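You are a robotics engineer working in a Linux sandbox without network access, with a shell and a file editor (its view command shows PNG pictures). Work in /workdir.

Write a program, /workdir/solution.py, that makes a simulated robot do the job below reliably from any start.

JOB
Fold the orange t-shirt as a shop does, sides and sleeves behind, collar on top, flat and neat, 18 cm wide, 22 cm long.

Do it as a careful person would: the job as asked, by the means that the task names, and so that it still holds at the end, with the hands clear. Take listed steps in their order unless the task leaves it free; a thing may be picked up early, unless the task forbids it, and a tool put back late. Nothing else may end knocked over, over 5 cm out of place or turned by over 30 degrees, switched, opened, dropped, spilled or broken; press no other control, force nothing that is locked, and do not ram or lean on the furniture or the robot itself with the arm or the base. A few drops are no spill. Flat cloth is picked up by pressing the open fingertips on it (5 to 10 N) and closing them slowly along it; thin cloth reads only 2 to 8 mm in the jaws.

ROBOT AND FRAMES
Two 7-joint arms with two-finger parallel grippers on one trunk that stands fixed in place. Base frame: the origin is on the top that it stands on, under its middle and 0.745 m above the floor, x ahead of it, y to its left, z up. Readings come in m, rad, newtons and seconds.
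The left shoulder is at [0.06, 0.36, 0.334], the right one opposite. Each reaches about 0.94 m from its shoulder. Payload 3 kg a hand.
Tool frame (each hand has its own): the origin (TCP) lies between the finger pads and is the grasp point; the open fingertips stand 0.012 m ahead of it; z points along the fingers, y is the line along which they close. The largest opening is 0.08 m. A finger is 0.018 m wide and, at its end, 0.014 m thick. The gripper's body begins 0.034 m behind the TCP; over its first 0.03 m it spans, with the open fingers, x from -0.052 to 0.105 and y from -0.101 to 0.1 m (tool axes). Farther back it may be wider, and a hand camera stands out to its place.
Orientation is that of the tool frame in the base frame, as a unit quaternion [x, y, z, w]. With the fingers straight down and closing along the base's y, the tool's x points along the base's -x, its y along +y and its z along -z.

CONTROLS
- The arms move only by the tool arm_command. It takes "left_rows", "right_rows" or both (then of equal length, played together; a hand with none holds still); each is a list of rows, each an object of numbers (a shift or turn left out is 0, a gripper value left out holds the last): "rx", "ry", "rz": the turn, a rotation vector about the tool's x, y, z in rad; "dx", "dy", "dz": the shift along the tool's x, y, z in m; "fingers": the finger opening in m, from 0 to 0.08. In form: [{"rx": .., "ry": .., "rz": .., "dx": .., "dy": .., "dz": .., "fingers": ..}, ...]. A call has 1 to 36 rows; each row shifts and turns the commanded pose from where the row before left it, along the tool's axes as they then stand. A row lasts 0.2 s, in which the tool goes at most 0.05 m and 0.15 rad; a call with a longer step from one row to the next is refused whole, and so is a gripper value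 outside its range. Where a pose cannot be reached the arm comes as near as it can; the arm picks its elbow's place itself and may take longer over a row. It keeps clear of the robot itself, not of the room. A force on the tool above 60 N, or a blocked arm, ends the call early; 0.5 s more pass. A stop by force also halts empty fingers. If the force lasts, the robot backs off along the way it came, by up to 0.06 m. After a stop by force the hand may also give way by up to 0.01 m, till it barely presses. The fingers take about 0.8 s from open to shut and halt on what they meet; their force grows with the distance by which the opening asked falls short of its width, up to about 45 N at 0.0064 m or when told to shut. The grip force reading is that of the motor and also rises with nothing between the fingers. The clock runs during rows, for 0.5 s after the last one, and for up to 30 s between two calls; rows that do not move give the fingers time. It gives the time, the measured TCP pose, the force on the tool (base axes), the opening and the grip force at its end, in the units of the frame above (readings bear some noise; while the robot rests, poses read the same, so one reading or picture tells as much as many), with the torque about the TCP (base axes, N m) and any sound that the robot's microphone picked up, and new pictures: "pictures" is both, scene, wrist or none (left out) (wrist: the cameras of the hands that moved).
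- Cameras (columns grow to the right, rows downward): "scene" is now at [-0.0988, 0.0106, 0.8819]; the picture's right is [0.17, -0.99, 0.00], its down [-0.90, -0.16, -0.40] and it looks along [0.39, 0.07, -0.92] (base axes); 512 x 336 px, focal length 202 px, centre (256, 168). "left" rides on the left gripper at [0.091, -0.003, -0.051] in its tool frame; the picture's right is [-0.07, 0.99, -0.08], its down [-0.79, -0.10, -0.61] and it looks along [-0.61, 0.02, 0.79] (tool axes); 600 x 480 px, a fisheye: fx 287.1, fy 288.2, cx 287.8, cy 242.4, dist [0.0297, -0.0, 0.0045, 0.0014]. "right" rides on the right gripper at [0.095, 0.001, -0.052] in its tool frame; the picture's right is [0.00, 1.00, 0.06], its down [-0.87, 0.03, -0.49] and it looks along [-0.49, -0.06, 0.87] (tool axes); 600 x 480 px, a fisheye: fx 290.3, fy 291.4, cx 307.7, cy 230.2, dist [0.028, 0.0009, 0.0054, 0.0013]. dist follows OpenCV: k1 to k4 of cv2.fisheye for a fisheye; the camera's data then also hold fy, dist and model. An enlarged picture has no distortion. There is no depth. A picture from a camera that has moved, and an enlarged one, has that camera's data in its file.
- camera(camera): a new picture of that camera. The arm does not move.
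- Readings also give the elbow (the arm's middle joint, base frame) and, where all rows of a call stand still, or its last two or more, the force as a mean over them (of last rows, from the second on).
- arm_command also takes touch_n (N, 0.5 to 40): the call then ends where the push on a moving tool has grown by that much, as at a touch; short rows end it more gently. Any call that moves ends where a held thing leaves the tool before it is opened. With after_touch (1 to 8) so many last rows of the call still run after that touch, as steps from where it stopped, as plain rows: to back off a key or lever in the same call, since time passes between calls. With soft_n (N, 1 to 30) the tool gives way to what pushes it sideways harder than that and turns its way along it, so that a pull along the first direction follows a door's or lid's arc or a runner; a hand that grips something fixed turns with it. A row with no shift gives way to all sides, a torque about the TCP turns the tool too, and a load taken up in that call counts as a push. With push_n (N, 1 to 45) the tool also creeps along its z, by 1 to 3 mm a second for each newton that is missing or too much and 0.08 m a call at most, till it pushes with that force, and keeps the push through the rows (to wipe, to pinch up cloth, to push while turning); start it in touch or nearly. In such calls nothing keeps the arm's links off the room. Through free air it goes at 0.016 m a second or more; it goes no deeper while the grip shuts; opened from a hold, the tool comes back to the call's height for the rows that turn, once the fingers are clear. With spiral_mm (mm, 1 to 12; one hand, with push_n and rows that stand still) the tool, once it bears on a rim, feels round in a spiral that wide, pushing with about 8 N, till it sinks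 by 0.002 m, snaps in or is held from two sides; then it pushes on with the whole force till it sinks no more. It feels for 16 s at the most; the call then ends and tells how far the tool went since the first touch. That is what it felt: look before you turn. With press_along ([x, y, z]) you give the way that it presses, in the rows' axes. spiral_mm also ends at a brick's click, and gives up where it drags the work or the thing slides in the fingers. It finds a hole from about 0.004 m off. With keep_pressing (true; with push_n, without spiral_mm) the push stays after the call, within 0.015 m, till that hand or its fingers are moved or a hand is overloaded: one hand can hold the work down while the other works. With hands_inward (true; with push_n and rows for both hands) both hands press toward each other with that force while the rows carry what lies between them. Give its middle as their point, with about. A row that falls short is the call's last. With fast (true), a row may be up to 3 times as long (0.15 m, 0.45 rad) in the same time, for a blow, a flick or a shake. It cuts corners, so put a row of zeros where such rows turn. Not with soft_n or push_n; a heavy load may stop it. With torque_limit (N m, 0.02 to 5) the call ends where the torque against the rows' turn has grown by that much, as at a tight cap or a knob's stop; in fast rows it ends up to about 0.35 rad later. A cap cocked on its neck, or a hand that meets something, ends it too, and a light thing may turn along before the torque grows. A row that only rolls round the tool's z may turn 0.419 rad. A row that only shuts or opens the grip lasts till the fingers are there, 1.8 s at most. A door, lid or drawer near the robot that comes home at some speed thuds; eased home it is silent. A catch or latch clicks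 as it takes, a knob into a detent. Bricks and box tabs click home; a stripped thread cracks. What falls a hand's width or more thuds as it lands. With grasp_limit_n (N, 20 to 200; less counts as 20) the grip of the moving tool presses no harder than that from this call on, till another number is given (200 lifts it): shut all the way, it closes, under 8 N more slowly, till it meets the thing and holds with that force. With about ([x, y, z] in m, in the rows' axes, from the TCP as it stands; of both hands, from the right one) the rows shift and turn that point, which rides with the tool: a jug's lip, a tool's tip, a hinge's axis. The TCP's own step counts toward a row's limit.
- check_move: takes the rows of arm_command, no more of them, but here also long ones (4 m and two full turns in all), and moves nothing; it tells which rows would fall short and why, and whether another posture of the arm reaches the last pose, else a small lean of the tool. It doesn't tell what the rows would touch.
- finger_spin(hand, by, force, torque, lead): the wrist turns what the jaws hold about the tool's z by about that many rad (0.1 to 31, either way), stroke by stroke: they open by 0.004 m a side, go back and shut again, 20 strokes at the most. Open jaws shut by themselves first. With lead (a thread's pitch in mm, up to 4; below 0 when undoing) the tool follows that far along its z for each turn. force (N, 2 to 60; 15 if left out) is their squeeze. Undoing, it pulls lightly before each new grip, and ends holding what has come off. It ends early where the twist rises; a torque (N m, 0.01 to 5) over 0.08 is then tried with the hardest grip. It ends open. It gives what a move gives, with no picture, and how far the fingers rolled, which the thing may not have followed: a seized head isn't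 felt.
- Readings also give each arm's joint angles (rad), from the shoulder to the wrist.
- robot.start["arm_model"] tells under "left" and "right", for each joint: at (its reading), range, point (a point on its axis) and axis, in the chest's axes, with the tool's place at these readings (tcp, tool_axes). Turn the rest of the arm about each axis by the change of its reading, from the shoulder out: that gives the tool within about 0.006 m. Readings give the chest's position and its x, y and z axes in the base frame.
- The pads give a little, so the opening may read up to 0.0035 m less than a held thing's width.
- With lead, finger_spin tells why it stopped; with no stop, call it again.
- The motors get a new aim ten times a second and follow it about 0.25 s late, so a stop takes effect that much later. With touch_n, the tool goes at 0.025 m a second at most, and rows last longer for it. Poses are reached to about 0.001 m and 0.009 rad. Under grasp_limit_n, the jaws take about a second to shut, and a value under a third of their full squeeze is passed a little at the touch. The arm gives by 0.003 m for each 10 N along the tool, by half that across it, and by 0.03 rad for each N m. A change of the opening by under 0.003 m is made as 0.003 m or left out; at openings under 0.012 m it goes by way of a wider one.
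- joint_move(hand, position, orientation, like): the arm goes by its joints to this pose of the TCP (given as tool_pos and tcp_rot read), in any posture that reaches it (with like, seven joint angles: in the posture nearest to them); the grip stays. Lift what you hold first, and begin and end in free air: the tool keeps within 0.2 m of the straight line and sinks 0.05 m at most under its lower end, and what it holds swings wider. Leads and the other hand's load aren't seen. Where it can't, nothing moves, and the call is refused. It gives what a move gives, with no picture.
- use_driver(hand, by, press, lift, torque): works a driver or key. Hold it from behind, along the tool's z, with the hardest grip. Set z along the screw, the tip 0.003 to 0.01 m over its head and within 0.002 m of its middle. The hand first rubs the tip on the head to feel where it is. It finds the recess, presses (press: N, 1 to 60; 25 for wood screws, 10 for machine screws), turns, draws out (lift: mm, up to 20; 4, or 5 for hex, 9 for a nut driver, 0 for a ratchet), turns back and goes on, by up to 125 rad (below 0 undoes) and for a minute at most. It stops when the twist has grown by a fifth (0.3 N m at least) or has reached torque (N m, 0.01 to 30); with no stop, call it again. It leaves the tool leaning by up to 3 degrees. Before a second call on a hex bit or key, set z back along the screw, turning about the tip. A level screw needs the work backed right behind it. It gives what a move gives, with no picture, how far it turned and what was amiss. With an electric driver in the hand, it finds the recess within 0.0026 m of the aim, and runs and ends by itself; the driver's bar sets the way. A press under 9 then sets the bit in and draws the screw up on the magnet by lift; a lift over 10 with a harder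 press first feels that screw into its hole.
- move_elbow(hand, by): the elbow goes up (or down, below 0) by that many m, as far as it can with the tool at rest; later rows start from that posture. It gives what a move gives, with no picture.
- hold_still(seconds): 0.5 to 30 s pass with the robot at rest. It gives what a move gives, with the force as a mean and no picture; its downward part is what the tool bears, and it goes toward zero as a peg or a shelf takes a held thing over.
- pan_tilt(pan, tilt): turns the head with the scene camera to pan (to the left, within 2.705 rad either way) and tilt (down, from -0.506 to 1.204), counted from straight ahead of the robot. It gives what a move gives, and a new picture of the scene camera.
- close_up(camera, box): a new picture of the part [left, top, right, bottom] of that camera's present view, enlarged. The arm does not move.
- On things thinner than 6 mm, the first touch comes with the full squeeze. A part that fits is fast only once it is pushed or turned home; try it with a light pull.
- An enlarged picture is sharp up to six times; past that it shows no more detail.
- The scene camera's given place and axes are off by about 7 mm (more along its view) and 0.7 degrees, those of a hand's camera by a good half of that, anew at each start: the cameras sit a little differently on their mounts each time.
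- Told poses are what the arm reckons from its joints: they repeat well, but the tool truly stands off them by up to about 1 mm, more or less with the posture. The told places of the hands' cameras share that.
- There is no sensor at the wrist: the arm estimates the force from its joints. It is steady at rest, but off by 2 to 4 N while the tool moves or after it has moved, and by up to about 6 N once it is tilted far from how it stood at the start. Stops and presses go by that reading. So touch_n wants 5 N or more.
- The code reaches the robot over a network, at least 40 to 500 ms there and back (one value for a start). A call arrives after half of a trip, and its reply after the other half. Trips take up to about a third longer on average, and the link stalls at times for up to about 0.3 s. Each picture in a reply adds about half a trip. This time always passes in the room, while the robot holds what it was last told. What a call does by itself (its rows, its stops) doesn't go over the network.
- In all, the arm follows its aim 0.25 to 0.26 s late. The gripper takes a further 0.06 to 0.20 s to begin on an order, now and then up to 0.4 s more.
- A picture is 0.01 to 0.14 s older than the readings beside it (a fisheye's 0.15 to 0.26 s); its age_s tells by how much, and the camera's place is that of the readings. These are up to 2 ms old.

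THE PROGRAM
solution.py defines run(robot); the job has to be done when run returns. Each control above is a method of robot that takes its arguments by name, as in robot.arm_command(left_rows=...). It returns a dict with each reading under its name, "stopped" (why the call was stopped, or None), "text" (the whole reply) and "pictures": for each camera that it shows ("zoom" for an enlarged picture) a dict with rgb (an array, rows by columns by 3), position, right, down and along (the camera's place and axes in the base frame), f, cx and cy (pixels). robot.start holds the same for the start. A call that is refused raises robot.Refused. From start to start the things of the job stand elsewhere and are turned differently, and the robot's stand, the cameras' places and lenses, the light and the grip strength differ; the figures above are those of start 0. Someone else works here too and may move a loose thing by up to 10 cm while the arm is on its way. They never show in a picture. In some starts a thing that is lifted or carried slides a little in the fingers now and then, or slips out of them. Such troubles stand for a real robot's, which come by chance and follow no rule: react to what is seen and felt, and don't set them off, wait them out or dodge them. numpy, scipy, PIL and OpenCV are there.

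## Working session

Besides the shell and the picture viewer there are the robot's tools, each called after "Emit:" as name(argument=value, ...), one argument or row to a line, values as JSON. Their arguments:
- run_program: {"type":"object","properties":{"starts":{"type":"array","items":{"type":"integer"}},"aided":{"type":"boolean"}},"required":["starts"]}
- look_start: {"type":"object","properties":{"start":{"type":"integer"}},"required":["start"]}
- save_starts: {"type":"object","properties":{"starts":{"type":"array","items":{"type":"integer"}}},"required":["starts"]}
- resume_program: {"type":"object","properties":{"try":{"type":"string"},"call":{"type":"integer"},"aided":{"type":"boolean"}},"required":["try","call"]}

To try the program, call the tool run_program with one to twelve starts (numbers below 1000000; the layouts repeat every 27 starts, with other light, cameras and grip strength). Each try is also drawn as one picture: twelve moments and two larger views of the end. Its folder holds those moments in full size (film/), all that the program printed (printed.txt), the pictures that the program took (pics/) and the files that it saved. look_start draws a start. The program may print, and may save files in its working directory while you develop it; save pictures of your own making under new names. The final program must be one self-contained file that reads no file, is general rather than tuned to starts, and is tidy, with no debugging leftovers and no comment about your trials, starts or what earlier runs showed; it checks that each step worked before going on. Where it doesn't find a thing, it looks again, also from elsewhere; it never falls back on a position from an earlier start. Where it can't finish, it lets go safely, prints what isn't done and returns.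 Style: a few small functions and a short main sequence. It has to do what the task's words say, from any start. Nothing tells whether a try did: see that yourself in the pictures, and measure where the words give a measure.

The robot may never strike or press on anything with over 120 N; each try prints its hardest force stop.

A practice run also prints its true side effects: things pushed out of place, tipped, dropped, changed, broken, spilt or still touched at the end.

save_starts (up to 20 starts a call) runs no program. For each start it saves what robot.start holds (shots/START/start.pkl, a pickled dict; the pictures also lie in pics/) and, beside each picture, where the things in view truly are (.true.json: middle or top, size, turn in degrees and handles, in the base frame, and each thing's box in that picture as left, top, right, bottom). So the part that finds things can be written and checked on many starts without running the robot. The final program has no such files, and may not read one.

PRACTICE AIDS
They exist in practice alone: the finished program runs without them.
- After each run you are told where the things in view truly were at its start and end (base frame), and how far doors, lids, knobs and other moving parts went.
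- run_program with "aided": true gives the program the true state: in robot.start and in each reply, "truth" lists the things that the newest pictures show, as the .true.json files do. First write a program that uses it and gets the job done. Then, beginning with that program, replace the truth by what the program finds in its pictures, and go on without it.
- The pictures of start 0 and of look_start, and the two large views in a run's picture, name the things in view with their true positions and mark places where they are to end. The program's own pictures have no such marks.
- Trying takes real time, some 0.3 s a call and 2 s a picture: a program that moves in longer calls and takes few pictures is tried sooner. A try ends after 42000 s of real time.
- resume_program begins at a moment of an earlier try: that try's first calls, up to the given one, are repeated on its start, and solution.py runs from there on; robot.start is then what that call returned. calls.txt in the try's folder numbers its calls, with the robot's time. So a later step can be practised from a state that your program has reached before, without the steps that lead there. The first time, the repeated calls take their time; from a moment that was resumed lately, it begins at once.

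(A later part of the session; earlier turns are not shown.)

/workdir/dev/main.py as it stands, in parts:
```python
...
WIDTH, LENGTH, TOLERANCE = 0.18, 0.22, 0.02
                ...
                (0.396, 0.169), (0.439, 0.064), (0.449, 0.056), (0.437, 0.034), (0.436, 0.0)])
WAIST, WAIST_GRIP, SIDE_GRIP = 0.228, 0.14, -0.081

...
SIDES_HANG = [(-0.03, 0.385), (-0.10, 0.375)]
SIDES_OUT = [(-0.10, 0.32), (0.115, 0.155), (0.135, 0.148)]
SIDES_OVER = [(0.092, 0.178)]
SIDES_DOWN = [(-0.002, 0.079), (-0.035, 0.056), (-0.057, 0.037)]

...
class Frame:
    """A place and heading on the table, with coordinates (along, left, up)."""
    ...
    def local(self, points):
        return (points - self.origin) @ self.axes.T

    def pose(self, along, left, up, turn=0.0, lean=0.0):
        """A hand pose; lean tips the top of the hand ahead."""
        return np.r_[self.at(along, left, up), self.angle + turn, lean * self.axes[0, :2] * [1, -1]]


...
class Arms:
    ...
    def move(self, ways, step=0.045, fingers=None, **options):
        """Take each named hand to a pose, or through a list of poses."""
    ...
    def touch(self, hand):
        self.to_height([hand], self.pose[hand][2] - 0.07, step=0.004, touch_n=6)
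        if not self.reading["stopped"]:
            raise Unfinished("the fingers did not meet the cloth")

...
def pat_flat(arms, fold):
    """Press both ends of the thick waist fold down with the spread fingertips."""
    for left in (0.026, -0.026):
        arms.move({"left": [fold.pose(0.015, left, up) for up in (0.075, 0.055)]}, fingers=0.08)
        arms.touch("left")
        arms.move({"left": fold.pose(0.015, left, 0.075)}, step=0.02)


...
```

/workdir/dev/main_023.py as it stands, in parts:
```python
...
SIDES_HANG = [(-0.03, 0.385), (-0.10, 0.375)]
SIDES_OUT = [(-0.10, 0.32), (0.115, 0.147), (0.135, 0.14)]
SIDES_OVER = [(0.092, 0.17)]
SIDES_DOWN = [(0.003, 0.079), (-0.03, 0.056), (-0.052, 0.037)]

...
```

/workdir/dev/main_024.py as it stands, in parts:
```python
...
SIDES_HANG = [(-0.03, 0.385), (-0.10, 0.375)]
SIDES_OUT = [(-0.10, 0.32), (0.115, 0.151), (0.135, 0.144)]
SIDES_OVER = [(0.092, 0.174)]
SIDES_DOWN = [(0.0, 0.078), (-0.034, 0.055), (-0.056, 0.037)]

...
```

```bash
cd /workdir && cat > dev/hem.py <<'EOF'
import sys,glob,re,json; sys.path.insert(0,'/workdir/dev')
from main import *
rows=[]
for a in sys.argv[1:]:
  for R in sorted(glob.glob(f'runs/{a}_start*')):
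    T=[json.loads(l) for l in open(R+'/truth.jsonl')]; log=open(R+'/log.txt').read()
    sp=re.findall(r'SPOT \[(.*?)\] ang (\S+)',log); S0,S=[Frame(np.array(s[0].split(),float),np.radians(float(s[1]))) for s in (sp[0],sp[-1])]
    C=[t for t in T if t['tag'].startswith('carry/fold_in_half')]
    f=lambda t,i,F=S0: np.round(1000*F.local(np.array((t['own_corners']+[t['neck']])[i]))).astype(int)
    p=lambda v:' '.join('%4d'%x for x in v)
    e=f(C[-1],1)+[255,0,0]
    rows.append((e[0]-e[1],'%-16s'%R[5:],'hang L',p(f(C[-2],0)),'R',p(f(C[-2],1)),'N',p(f(C[-2],4)),'| down L',p((f(C[-1],0)+[255,0,0])[:2]),'R',p(e[:2]),'N',p((f(C[-1],4)+[255,0,0])[:2]),round(1000*(T[-1]['top_z']-T[0]['neck'][2]+0.001))))
for r in sorted(rows): print(*r[1:])
EOF
python dev/hem.py 023 025 042
```

```text
042_start9630    hang L  -41  158   48 R  -47  -99   53 N   13    1   56 | down L  187  166 R  170 -111 N  204    0 37
025_start8107    hang L  -51  151   48 R  -21 -100   46 N   13   -1   55 | down L  197  169 R  189 -108 N  210    1 35
042_start397473  hang L  -55  154   52 R  -40 -109   42 N   13   -3   58 | down L  186  173 R  194 -119 N  199   -1 28
042_start803313  hang L  -39  164   47 R  -54 -116   48 N   16   -3   58 | down L  213  169 R  182 -142 N  208   -4 31
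042_start8107    hang L  -49  155   48 R  -43 -117   41 N   13    1   54 | down L  210  153 R  199 -132 N  206    4 27
025_start386827  hang L  -36  159   45 R  -56 -146   51 N   16   -6   58 | down L  195  167 R  190 -155 N  205   -4 30
023_start10807   hang L  -54  161   61 R  -54 -134   50 N   24   -3   62 | down L  200  170 R  199 -151 N  206   -2 29
023_start8869    hang L  -29  156   45 R  -23 -157   44 N    9   -5   59 | down L  204  155 R  189 -164 N  204   -7 32
023_start9429    hang L  -52  152   50 R  -34 -155   50 N    2    2   56 | down L  203  160 R  194 -162 N  206    0 30
025_start9429    hang L  -34  160   45 R  -25 -158   47 N    2    1   55 | down L  200  163 R  202 -160 N  209   -1 31
042_start9429    hang L  -50  148   48 R  -17 -162   49 N    5    0   57 | down L  199  163 R  200 -163 N  205   -1 28
023_start11854   hang L  -27  160   45 R  -33 -152   47 N    9   -1   53 | down L  207  162 R  202 -162 N  215   -2 30
023_start12235   hang L  -27  167   46 R  -22 -150   35 N   12   -2   58 | down L  210  152 R  211 -153 N  207   -2 33
023_start12429   hang L  -19  159   45 R  -17 -159   44 N   15   -2   57 | down L  207  146 R  203 -161 N  209    0 31
025_start397473  hang L  -50  149   50 R   -9 -162   45 N   12   -6   60 | down L  199  167 R  209 -156 N  202   -7 48
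042_start8869    hang L  -43  160   49 R  -16 -152   36 N   13   -6   59 | down L  201  172 R  209 -156 N  206   -7 27
025_start261750  hang L  -16  161   47 R  -24 -159   45 N   17   -9   55 | down L  205  166 R  206 -160 N  208   -7 26
023_start12810   hang L  -20  171   47 R  -50 -134   42 N   19   -1   57 | down L  206  170 R  213 -154 N  208   -4 28
023_start10973   hang L  -42  157   38 R  -23 -158   32 N   10   -2   52 | down L  221  165 R  208 -160 N  210   -3 27
042_start261750  hang L  -15  160   47 R  -16 -158   47 N   11   -1   58 | down L  206  162 R  207 -161 N  209    1 26
042_start298603  hang L  -36  162   49 R  -20 -162   45 N    5   -1   56 | down L  205  165 R  206 -163 N  212   -3 28
023_start12619   hang L  -19  164   45 R  -22 -162   49 N    5   -6   53 | down L  210  164 R  206 -164 N  212   -6 26
025_start240394  hang L  -28  159   45 R  -14 -163   43 N   23    2   55 | down L  209  162 R  205 -165 N  212   -1 27
023_start12045   hang L  -42  160   46 R   -9 -158   34 N   16   -4   57 | down L  207  169 R  213 -158 N  211   -5 37
023_start9630    hang L  -43  165   48 R   -9 -152   30 N    7    0   55 | down L  209  168 R  215 -156 N  198   -6 30
025_start11664   hang L  -40  166   49 R  -19 -156   34 N   21   -4   60 | down L  206  170 R  218 -153 N  201   -4 26
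025_start12619   hang L  -42  158   46 R  -19 -164   46 N    8    1   56 | down L  210  164 R  205 -166 N  212   -1 31
023_start11664   hang L  -42  167   49 R  -21 -155   32 N   21   -4   59 | down L  206  169 R  217 -155 N  201   -5 31
025_start298603  hang L  -22  162   46 R  -23 -160   44 N   14    1   51 | down L  209  162 R  207 -165 N  219   -1 29
042_start11664   hang L  -41  167   49 R  -27 -156   35 N   15   -2   57 | down L  206  170 R  215 -157 N  202   -6 35
042_start12619   hang L  -16  171   47 R  -15 -152   33 N   16   -6   61 | down L  206  175 R  225 -150 N  206   -4 25
025_start803313  hang L  -41  149   46 R   -7 -162   46 N   13   -7   60 | down L  214  161 R  212 -164 N  208   -8 31
025_start143482  hang L  -48  159   48 R  -11 -156   32 N   18   -2   57 | down L  184  163 R  225 -152 N  207   -2 27
042_start9998    hang L  -49  154   48 R  -15 -155   33 N   15   -5   58 | down L  208  173 R  225 -152 N  207   -4 28
042_start12045   hang L  -43  163   49 R   -4 -157   33 N   16   -2   58 | down L  211  173 R  224 -154 N  210   -5 30
025_start12045   hang L  -42  160   47 R   -9 -157   32 N   21   -5   59 | down L  213  171 R  226 -154 N  207   -5 52
```

```bash
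cd /workdir && python - <<'EOF'
s=open('dev/main.py').read()
for a,b in [('SIDES_OUT = [(-0.10, 0.32), (0.115, 0.155), (0.135, 0.148)]','SIDES_OUT = [(-0.10, 0.32), (0.115, 0.151), (0.135, 0.144)]'),
('SIDES_OVER = [(0.092, 0.178)]','SIDES_OVER = [(0.092, 0.174)]'),
('SIDES_DOWN = [(-0.002, 0.079), (-0.035, 0.056), (-0.057, 0.037)]','SIDES_DOWN = [(0.0, 0.078), (-0.034, 0.055), (-0.056, 0.037)]'),
('''    """Press both ends of the thick waist fold down with the spread fingertips."""
    for left in (0.026, -0.026):
        arms.move({"left": [fold.pose(0.015, left, up) for up in (0.075, 0.055)]}, fingers=0.08)
        arms.touch("left")
        arms.move({"left": fold.pose(0.015, left, 0.075)}, step=0.02)
''','''    """Press the thick waist fold and both side folds down with the spread fingertips."""
    for along, left in ((0.015, 0.026), (0.015, -0.026), (LENGTH / 2, 0.022), (LENGTH / 2, -0.022)):
        arms.move({"left": [fold.pose(along, left, up) for up in (0.075, 0.055)]}, fingers=0.08)
        arms.touch("left")
        arms.move({"left": fold.pose(along, left, 0.075)}, step=0.02)
''')]:
    assert s.count(a)==1,a; s=s.replace(a,b)
open('dev/main.py','w').write(s)
EOF
cp dev/main.py dev/main_043.py; cp dev/main.py solution.py; python -c "import ast;ast.parse(open('solution.py').read())"; for n in 310787 528108 571206 368123 970327 378547 337649 364554 694294 544907 54373 655301; do ls -d runs/*_start$n shots/$n 2>/dev/null; echo -n "$((n%27)) "; done
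```

```text
17 15 21 5 1 7 14 0 16 20 22 11 
```

Emit:
run_program(
  starts=[310787,528108,571206,368123,970327,378547,337649,364554,694294,544907,54373,655301],
)

```text
start 310787: the program ran to its end; ended at 171 s after 63 calls; force stops 0; side effects: none; picture: runs/043_start310787/film.png
truly, at the start (base frame, m): orange t-shirt middle [0.394, 0.126, 0.001], its own corners (two of the hem, then the upper outer ends) [[0.132, 0.238, 0.0], [0.205, -0.087, 0.001], [0.56, -0.096, 0.001], [0.452, 0.397, 0.001]], the middle of its top edge [0.592, 0.17, 0.0], 100% lying open; waybill printer middle [0.44, -0.242, 0.054], turned -68.0 degrees
truly, at the end (base frame, m): orange t-shirt middle [0.451, 0.079, 0.009], its own corners (two of the hem, then the upper outer ends) [[0.534, 0.116, 0.0], [0.545, 0.122, 0.0], [0.457, 0.136, 0.008], [0.48, 0.024, 0.0]], the middle of its top edge [0.545, 0.132, 0.006], 25% lying open; waybill printer middle [0.44, -0.242, 0.054], turned -68.0 degrees; desk scanner middle [0.463, -0.394, 0.082], turned -89.0 degrees; orange plug middle [0.329, -0.179, 0.004], turned -16.0 degrees; white plug middle [0.23, -0.257, 0.004], turned -51.0 degrees; black plug middle [0.261, -0.464, 0.005], turned 1.0 degrees
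The folded shirt is 18.0 cm wide and 22.8 cm long.
The folded shirt is 18.2 cm wide and 22.5 cm long.

start 528108: the program ran to its end; ended at 161 s after 63 calls; force stops 0; side effects: none; picture: runs/043_start528108/film.png
truly, at the start (base frame, m): orange t-shirt middle [0.437, 0.115, -0.005], its own corners (two of the hem, then the upper outer ends) [[0.238, 0.319, -0.006], [0.18, -0.009, -0.005], [0.505, -0.154, -0.005], [0.594, 0.343, -0.005]], the middle of its top edge [0.637, 0.079, -0.006], 100% lying open; waybill printer middle [0.367, -0.273, 0.048], turned -104.0 degrees; orange plug middle [0.252, -0.272, -0.002], turned -12.0 degrees; desk scanner middle [0.384, -0.418, 0.076], turned -93.0 degrees
truly, at the end (base frame, m): orange t-shirt middle [0.439, 0.057, 0.003], its own corners (two of the hem, then the upper outer ends) [[0.526, 0.093, -0.006], [0.549, 0.108, -0.002], [0.424, 0.114, 0.002], [0.468, 0.012, -0.006]], the middle of its top edge [0.535, 0.104, 0.005], 28% lying open; waybill printer middle [0.367, -0.273, 0.048], turned -104.0 degrees; desk scanner middle [0.384, -0.418, 0.076], turned -93.0 degrees; orange plug middle [0.252, -0.272, -0.002], turned -12.0 degrees; white plug middle [0.116, -0.278, -0.002], turned -4.0 degrees; black plug middle [0.205, -0.508, -0.001], turned -2.0 degrees
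The folded shirt is 19.5 cm wide and 22.5 cm long.
The folded shirt is 19.8 cm wide and 22.4 cm long.

start 571206: the program ran to its end; ended at 182 s after 63 calls; force stops 0; side effects: none; picture: runs/043_start571206/film.png
truly, at the start (base frame, m): orange t-shirt middle [0.46, 0.161, -0.006], its own corners (two of the hem, then the upper outer ends) [[0.244, 0.347, -0.006], [0.215, 0.015, -0.006], [0.553, -0.1, -0.005], [0.596, 0.403, -0.005]], the middle of its top edge [0.662, 0.144, -0.006], 100% lying open; waybill printer middle [0.413, -0.268, 0.048], turned -97.0 degrees; orange plug middle [0.293, -0.161, -0.002], turned 27.0 degrees
truly, at the end (base frame, m): orange t-shirt middle [0.455, 0.082, 0.003], its own corners (two of the hem, then the upper outer ends) [[0.556, 0.107, -0.004], [0.556, 0.1, -0.006], [0.451, 0.141, 0.001], [0.504, 0.031, -0.007]], the middle of its top edge [0.555, 0.118, 0.006], 27% lying open; waybill printer middle [0.413, -0.268, 0.048], turned -97.0 degrees; desk scanner middle [0.396, -0.407, 0.075], turned -97.0 degrees; orange plug middle [0.293, -0.161, -0.002], turned 27.0 degrees; white plug middle [0.122, -0.248, -0.002], turned 47.0 degrees; black plug middle [0.187, -0.45, -0.001], turned -7.0 degrees
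The folded shirt is 18.0 cm wide and 22.9 cm long.
The folded shirt is 18.1 cm wide and 22.9 cm long.

start 368123: the program ran to its end; ended at 167 s after 63 calls; force stops 0; side effects: none; picture: runs/043_start368123/film.png
truly, at the start (base frame, m): orange t-shirt middle [0.427, 0.151, -0.006], its own corners (two of the hem, then the upper outer ends) [[0.219, 0.346, -0.007], [0.175, 0.016, -0.006], [0.507, -0.114, -0.006], [0.574, 0.386, -0.006]], the middle of its top edge [0.628, 0.124, -0.007], 100% lying open; waybill printer middle [0.405, -0.22, 0.047], turned -120.0 degrees; orange plug middle [0.301, -0.204, -0.003], turned 1.0 degrees; desk scanner middle [0.443, -0.37, 0.075], turned -84.0 degrees
truly, at the end (base frame, m): orange t-shirt middle [0.445, 0.1, 0.002], its own corners (two of the hem, then the upper outer ends) [[0.527, 0.128, -0.007], [0.547, 0.149, -0.005], [0.438, 0.155, 0.0], [0.492, 0.055, -0.007]], the middle of its top edge [0.54, 0.155, 0.0], 26% lying open; waybill printer middle [0.405, -0.22, 0.047], turned -120.0 degrees; desk scanner middle [0.443, -0.37, 0.075], turned -84.0 degrees; orange plug middle [0.301, -0.204, -0.003], turned 1.0 degrees; white plug middle [0.238, -0.221, -0.003], turned 24.0 degrees; black plug middle [0.257, -0.45, -0.002], turned 1.0 degrees
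The folded shirt is 17.6 cm wide and 22.9 cm long.
The folded shirt is 17.9 cm wide and 22.7 cm long.

start 970327: the program ran to its end; ended at 204 s after 76 calls; force stops 0; side effects: none; picture: runs/043_start970327/film.png
truly, at the start (base frame, m): orange t-shirt middle [0.322, 0.093, -0.006], its own corners (two of the hem, then the upper outer ends) [[0.069, 0.225, -0.006], [0.115, -0.104, -0.006], [0.47, -0.141, -0.005], [0.4, 0.358, -0.005]], the middle of its top edge [0.522, 0.121, -0.006], 100% lying open; waybill printer middle [0.419, -0.282, 0.047], turned -85.0 degrees; orange plug middle [0.309, -0.259, -0.003], turned -23.0 degrees; desk scanner middle [0.429, -0.44, 0.075], turned -87.0 degrees
truly, at the end (base frame, m): orange t-shirt middle [0.439, 0.063, 0.003], its own corners (two of the hem, then the upper outer ends) [[0.516, 0.092, -0.007], [0.529, 0.105, -0.006], [0.444, 0.118, 0.001], [0.478, 0.026, -0.007]], the middle of its top edge [0.539, 0.122, -0.002], 29% lying open; waybill printer middle [0.419, -0.282, 0.047], turned -85.0 degrees; orange plug middle [0.309, -0.259, -0.003], turned -23.0 degrees; desk scanner middle [0.429, -0.44, 0.075], turned -87.0 degrees; white plug middle [0.2, -0.308, -0.003], turned 56.0 degrees; black plug middle [0.233, -0.511, -0.002], turned 2.0 degrees
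The folded shirt is 19.6 cm wide and 24.0 cm long.
The folded shirt is 19.9 cm wide and 23.7 cm long.

start 378547: the program ran to its end; ended at 173 s after 63 calls; force stops 0; side effects: none; picture: runs/043_start378547/film.png
truly, at the start (base frame, m): orange t-shirt middle [0.425, 0.107, -0.007], its own corners (two of the hem, then the upper outer ends) [[0.23, 0.315, -0.007], [0.165, -0.011, -0.007], [0.487, -0.163, -0.006], [0.586, 0.332, -0.006]], the middle of its top edge [0.623, 0.067, -0.007], 100% lying open; waybill printer middle [0.424, -0.276, 0.046], turned -91.0 degrees; orange plug middle [0.278, -0.218, -0.004], turned 18.0 degrees
truly, at the end (base frame, m): orange t-shirt middle [0.447, 0.056, 0.001], its own corners (two of the hem, then the upper outer ends) [[0.538, 0.08, -0.008], [0.546, 0.089, -0.002], [0.447, 0.104, 0.0], [0.481, 0.002, -0.008]], the middle of its top edge [0.544, 0.103, 0.002], 28% lying open; waybill printer middle [0.424, -0.276, 0.046], turned -91.0 degrees; desk scanner middle [0.376, -0.446, 0.074], turned -84.0 degrees; orange plug middle [0.278, -0.218, -0.004], turned 18.0 degrees; white plug middle [0.179, -0.337, -0.004], turned 50.0 degrees; black plug middle [0.215, -0.511, -0.003], turned -3.0 degrees
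The folded shirt is 18.5 cm wide and 22.8 cm long.
The folded shirt is 19.0 cm wide and 22.6 cm long.

start 337649: the program ran to its end; ended at 210 s after 76 calls; force stops 0; side effects: none; picture: runs/043_start337649/film.png
truly, at the start (base frame, m): orange t-shirt middle [0.363, 0.097, -0.002], its own corners (two of the hem, then the upper outer ends) [[0.117, 0.243, -0.002], [0.146, -0.089, -0.002], [0.498, -0.144, -0.001], [0.455, 0.358, -0.001]], the middle of its top edge [0.564, 0.115, -0.002], 100% lying open; waybill printer middle [0.432, -0.259, 0.052], turned -72.0 degrees
truly, at the end (base frame, m): orange t-shirt middle [0.451, 0.057, 0.007], its own corners (two of the hem, then the upper outer ends) [[0.545, 0.092, -0.002], [0.563, 0.086, 0.0], [0.451, 0.1, 0.005], [0.474, 0.001, -0.003]], the middle of its top edge [0.551, 0.108, 0.008], 26% lying open; waybill printer middle [0.432, -0.259, 0.052], turned -72.0 degrees; desk scanner middle [0.411, -0.433, 0.079], turned -99.0 degrees; orange plug middle [0.302, -0.275, 0.002], turned 48.0 degrees; white plug middle [0.227, -0.286, 0.002], turned -43.0 degrees; black plug middle [0.241, -0.488, 0.003], turned -2.0 degrees
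The folded shirt is 17.5 cm wide and 23.0 cm long.
The folded shirt is 17.7 cm wide and 22.7 cm long.

start 364554: the program ran to its end; ended at 205 s after 76 calls; force stops 0; side effects: none; picture: runs/043_start364554/film.png
truly, at the start (base frame, m): orange t-shirt middle [0.301, 0.108, -0.003], its own corners (two of the hem, then the upper outer ends) [[0.046, 0.237, -0.003], [0.097, -0.092, -0.003], [0.452, -0.124, -0.002], [0.376, 0.374, -0.002]], the middle of its top edge [0.501, 0.138, -0.003], 100% lying open; waybill printer middle [0.389, -0.246, 0.051], turned -96.0 degrees; orange plug middle [0.271, -0.283, 0.001], turned -53.0 degrees; desk scanner middle [0.408, -0.396, 0.078], turned -86.0 degrees
truly, at the end (base frame, m): orange t-shirt middle [0.4, 0.066, 0.006], its own corners (two of the hem, then the upper outer ends) [[0.487, 0.107, -0.003], [0.489, 0.097, -0.004], [0.394, 0.127, 0.004], [0.44, 0.029, -0.004]], the middle of its top edge [0.491, 0.122, 0.007], 28% lying open; waybill printer middle [0.389, -0.246, 0.051], turned -96.0 degrees; desk scanner middle [0.408, -0.396, 0.078], turned -86.0 degrees; orange plug middle [0.271, -0.283, 0.001], turned -53.0 degrees; white plug middle [0.212, -0.261, 0.001], turned 14.0 degrees; black plug middle [0.21, -0.477, 0.002], turned 4.0 degrees
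The folded shirt is 18.5 cm wide and 22.8 cm long.
The folded shirt is 18.6 cm wide and 22.6 cm long.

start 694294: the program ran to its end; ended at 211 s after 76 calls; force stops 0; side effects: none; picture: runs/043_start694294/film.png
truly, at the start (base frame, m): orange t-shirt middle [0.337, 0.08, 0.001], its own corners (two of the hem, then the upper outer ends) [[0.087, 0.218, 0.001], [0.126, -0.113, 0.001], [0.48, -0.158, 0.002], [0.421, 0.343, 0.002]], the middle of its top edge [0.538, 0.103, 0.001], 100% lying open; waybill printer middle [0.453, -0.264, 0.055], turned -91.0 degrees; desk scanner middle [0.481, -0.41, 0.082], turned -85.0 degrees
truly, at the end (base frame, m): orange t-shirt middle [0.45, 0.059, 0.01], its own corners (two of the hem, then the upper outer ends) [[0.533, 0.097, 0.0], [0.546, 0.111, 0.001], [0.444, 0.122, 0.009], [0.488, 0.016, 0.0]], the middle of its top edge [0.544, 0.12, 0.011], 27% lying open; waybill printer middle [0.453, -0.264, 0.055], turned -91.0 degrees; orange plug middle [0.312, -0.314, 0.005], turned 54.0 degrees; desk scanner middle [0.481, -0.41, 0.082], turned -85.0 degrees; white plug middle [0.227, -0.236, 0.005], turned -9.0 degrees; black plug middle [0.284, -0.494, 0.006], turned 5.0 degrees
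The folded shirt is 19.0 cm wide and 23.8 cm long.
The folded shirt is 19.2 cm wide and 23.6 cm long.

start 544907: the program ran to its end; ended at 168 s after 63 calls; force stops 0; side effects: none; picture: runs/043_start544907/film.png
truly, at the start (base frame, m): orange t-shirt middle [0.45, 0.139, -0.007], its own corners (two of the hem, then the upper outer ends) [[0.223, 0.313, -0.008], [0.212, -0.02, -0.007], [0.556, -0.117, -0.007], [0.572, 0.387, -0.006]], the middle of its top edge [0.652, 0.132, -0.008], 100% lying open; waybill printer middle [0.396, -0.23, 0.046], turned -97.0 degrees
truly, at the end (base frame, m): orange t-shirt middle [0.451, 0.077, 0.002], its own corners (two of the hem, then the upper outer ends) [[0.542, 0.109, -0.008], [0.559, 0.113, -0.006], [0.444, 0.134, 0.0], [0.491, 0.029, -0.008]], the middle of its top edge [0.551, 0.117, 0.003], 27% lying open; waybill printer middle [0.396, -0.23, 0.046], turned -97.0 degrees; desk scanner middle [0.413, -0.393, 0.074], turned -94.0 degrees; orange plug middle [0.292, -0.249, -0.004], turned -40.0 degrees; white plug middle [0.199, -0.198, -0.004], turned 54.0 degrees; black plug middle [0.206, -0.446, -0.003], turned -4.0 degrees
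The folded shirt is 19.0 cm wide and 23.0 cm long.
The folded shirt is 19.0 cm wide and 23.0 cm long.

start 54373: the program ran to its end; ended at 170 s after 63 calls; force stops 0; side effects: none; picture: runs/043_start54373/film.png
truly, at the start (base frame, m): orange t-shirt middle [0.436, 0.124, 0.001], its own corners (two of the hem, then the upper outer ends) [[0.225, 0.315, 0.001], [0.187, -0.016, 0.001], [0.522, -0.14, 0.002], [0.578, 0.362, 0.002]], the middle of its top edge [0.637, 0.101, 0.001], 100% lying open; waybill printer middle [0.433, -0.259, 0.054], turned -99.0 degrees; orange plug middle [0.322, -0.256, 0.004], turned -13.0 degrees
truly, at the end (base frame, m): orange t-shirt middle [0.448, 0.057, 0.009], its own corners (two of the hem, then the upper outer ends) [[0.535, 0.094, 0.0], [0.558, 0.104, 0.002], [0.436, 0.112, 0.008], [0.489, 0.019, 0.0]], the middle of its top edge [0.544, 0.107, 0.011], 28% lying open; waybill printer middle [0.433, -0.259, 0.054], turned -99.0 degrees; desk scanner middle [0.451, -0.401, 0.082], turned -90.0 degrees; orange plug middle [0.322, -0.256, 0.004], turned -13.0 degrees; white plug middle [0.224, -0.29, 0.004], turned -10.0 degrees; black plug middle [0.247, -0.467, 0.005], turned 0.0 degrees
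The folded shirt is 18.9 cm wide and 22.8 cm long.
The folded shirt is 19.1 cm wide and 22.7 cm long.

start 655301: the program ran to its end; ended at 169 s after 63 calls; force stops 0; side effects: none; picture: runs/043_start655301/film.png
truly, at the start (base frame, m): orange t-shirt middle [0.447, 0.099, 0.0], its own corners (two of the hem, then the upper outer ends) [[0.202, 0.246, 0.0], [0.229, -0.086, 0.0], [0.581, -0.144, 0.001], [0.54, 0.359, 0.001]], the middle of its top edge [0.649, 0.115, 0.0], 100% lying open; waybill printer middle [0.412, -0.294, 0.053], turned -94.0 degrees; orange plug middle [0.312, -0.243, 0.003], turned 26.0 degrees; desk scanner middle [0.382, -0.431, 0.081], turned -96.0 degrees
truly, at the end (base frame, m): orange t-shirt middle [0.448, 0.059, 0.008], its own corners (two of the hem, then the upper outer ends) [[0.53, 0.088, -0.001], [0.562, 0.093, 0.002], [0.45, 0.119, 0.007], [0.484, 0.022, -0.001]], the middle of its top edge [0.549, 0.1, 0.007], 28% lying open; waybill printer middle [0.412, -0.294, 0.053], turned -94.0 degrees; desk scanner middle [0.382, -0.431, 0.081], turned -96.0 degrees; orange plug middle [0.312, -0.243, 0.003], turned 26.0 degrees; white plug middle [0.124, -0.284, 0.003], turned -29.0 degrees; black plug middle [0.196, -0.488, 0.004], turned -4.0 degrees
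The folded shirt is 19.0 cm wide and 23.0 cm long.
The folded shirt is 19.1 cm wide and 22.9 cm long.
```

```bash
cd /workdir && OMP_NUM_THREADS=1 python dev/rect2.py 043
```

```text
(no output)
```

View /workdir/dev/m1.png

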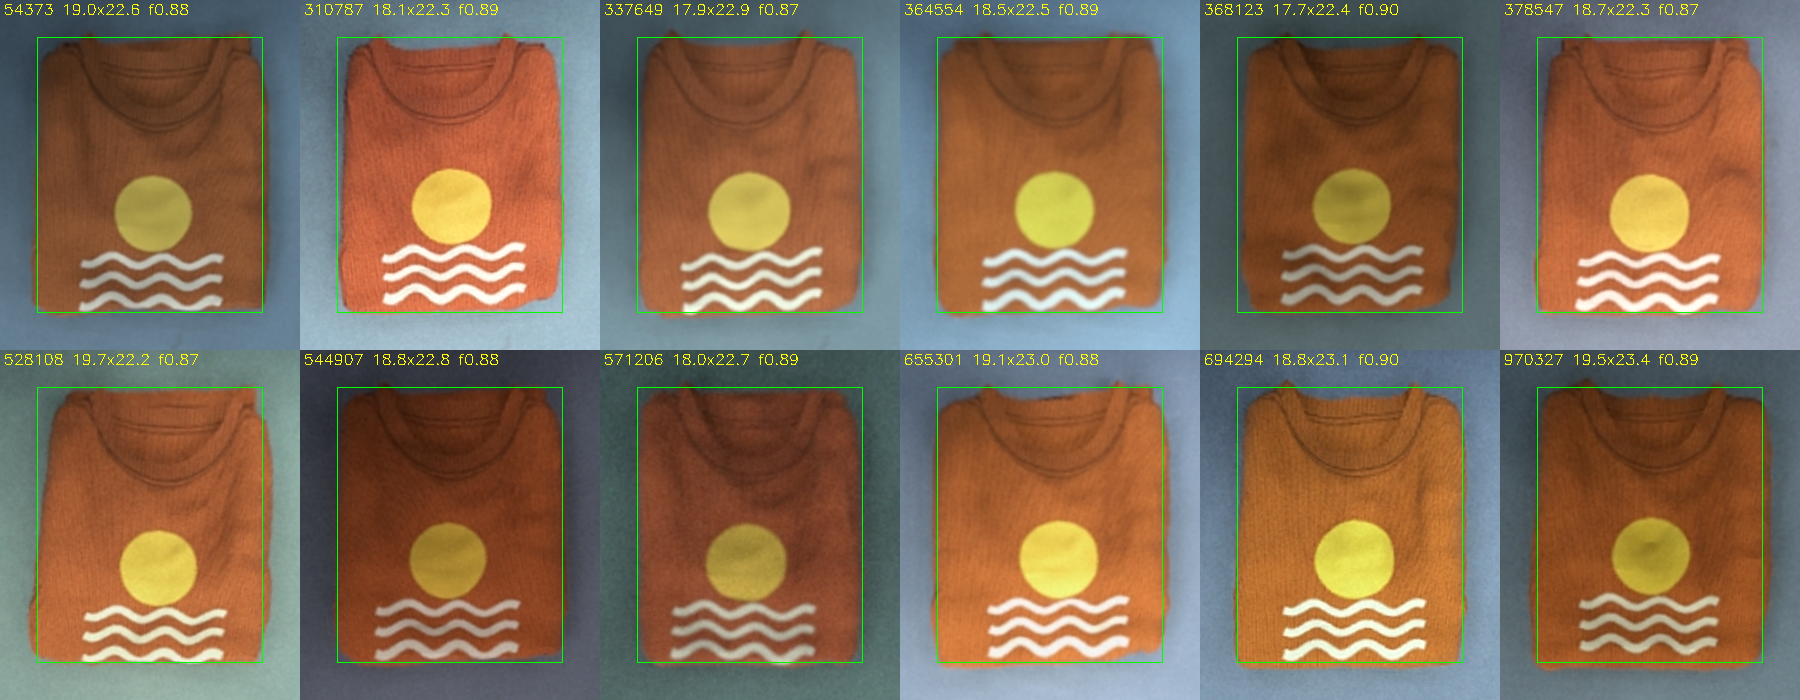

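View /workdir/runs/043_start970327/film.png

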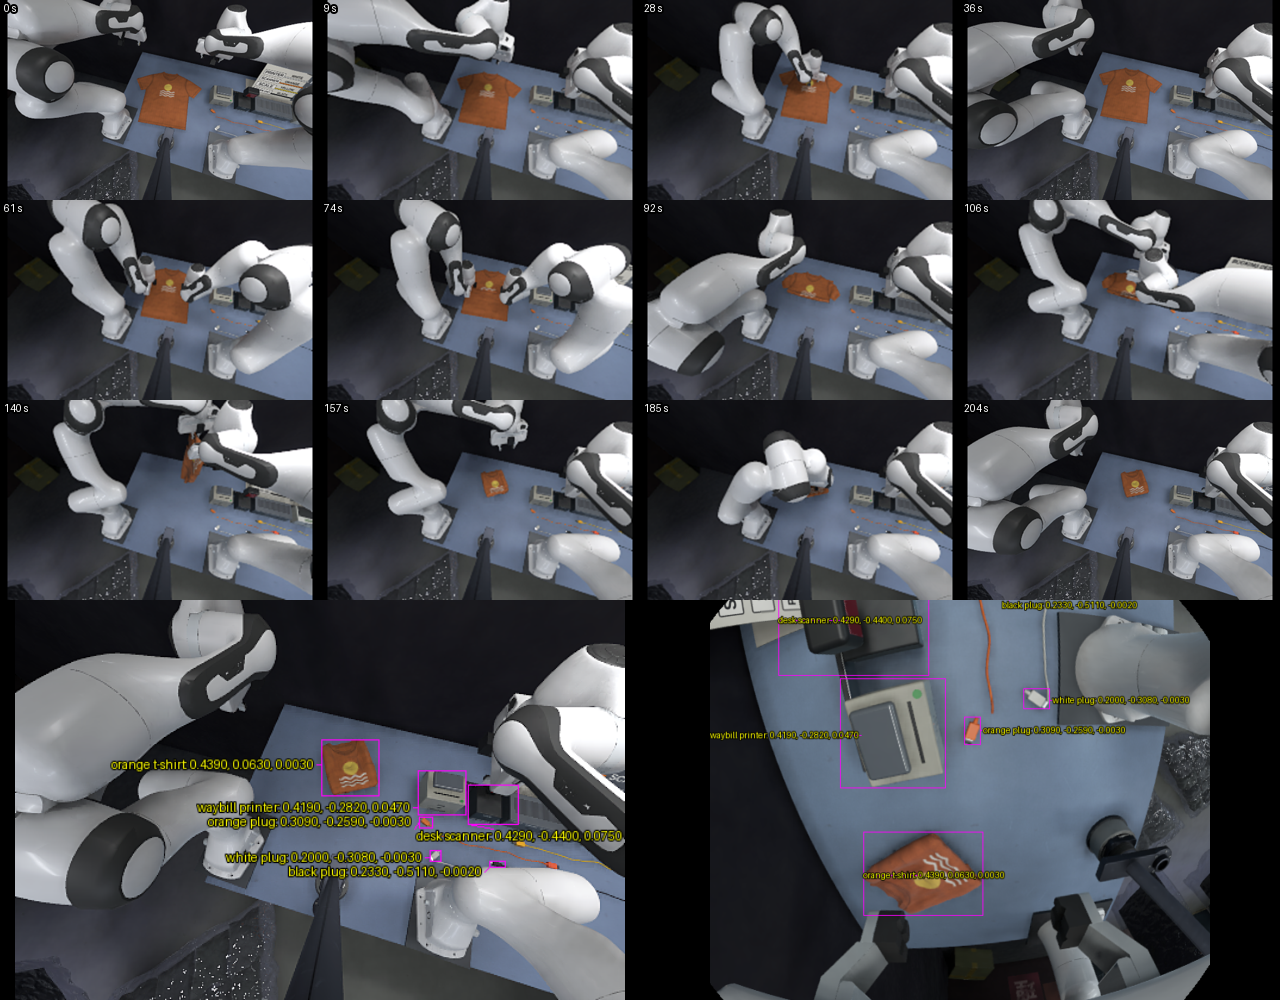

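```bash
cd /workdir && python - <<'EOF'
s=open('dev/main.py').read()
for a,b in [('0.228, 0.14, -0.081','0.228, 0.14, -0.08'),
('SIDES_OUT = [(-0.10, 0.32), (0.115, 0.151), (0.135, 0.144)]','SIDES_OUT = [(-0.10, 0.32), (0.115, 0.147), (0.135, 0.14)]'),
('SIDES_OVER = [(0.092, 0.174)]','SIDES_OVER = [(0.092, 0.17)]'),
('SIDES_DOWN = [(0.0, 0.078), (-0.034, 0.055), (-0.056, 0.037)]','SIDES_DOWN = [(0.003, 0.079), (-0.03, 0.056), (-0.052, 0.037)]')]:
    assert s.count(a)==1,a; s=s.replace(a,b)
open('dev/main.py','w').write(s)
import random,glob
random.seed(44); used={int(r.split('start')[-1]) for r in glob.glob('runs/*_start*')}
out=[27*random.randrange(1000,37000)+l for l in (2,4,19,23,24,25,26,18,6,3,9,15)]
print(out, used&set(out))
EOF
cp dev/main.py dev/main_044.py; cp dev/main.py solution.py
```

```text
[749873, 947164, 986005, 233438, 339603, 698650, 425438, 539397, 78468, 424578, 233397, 42594] set()
```

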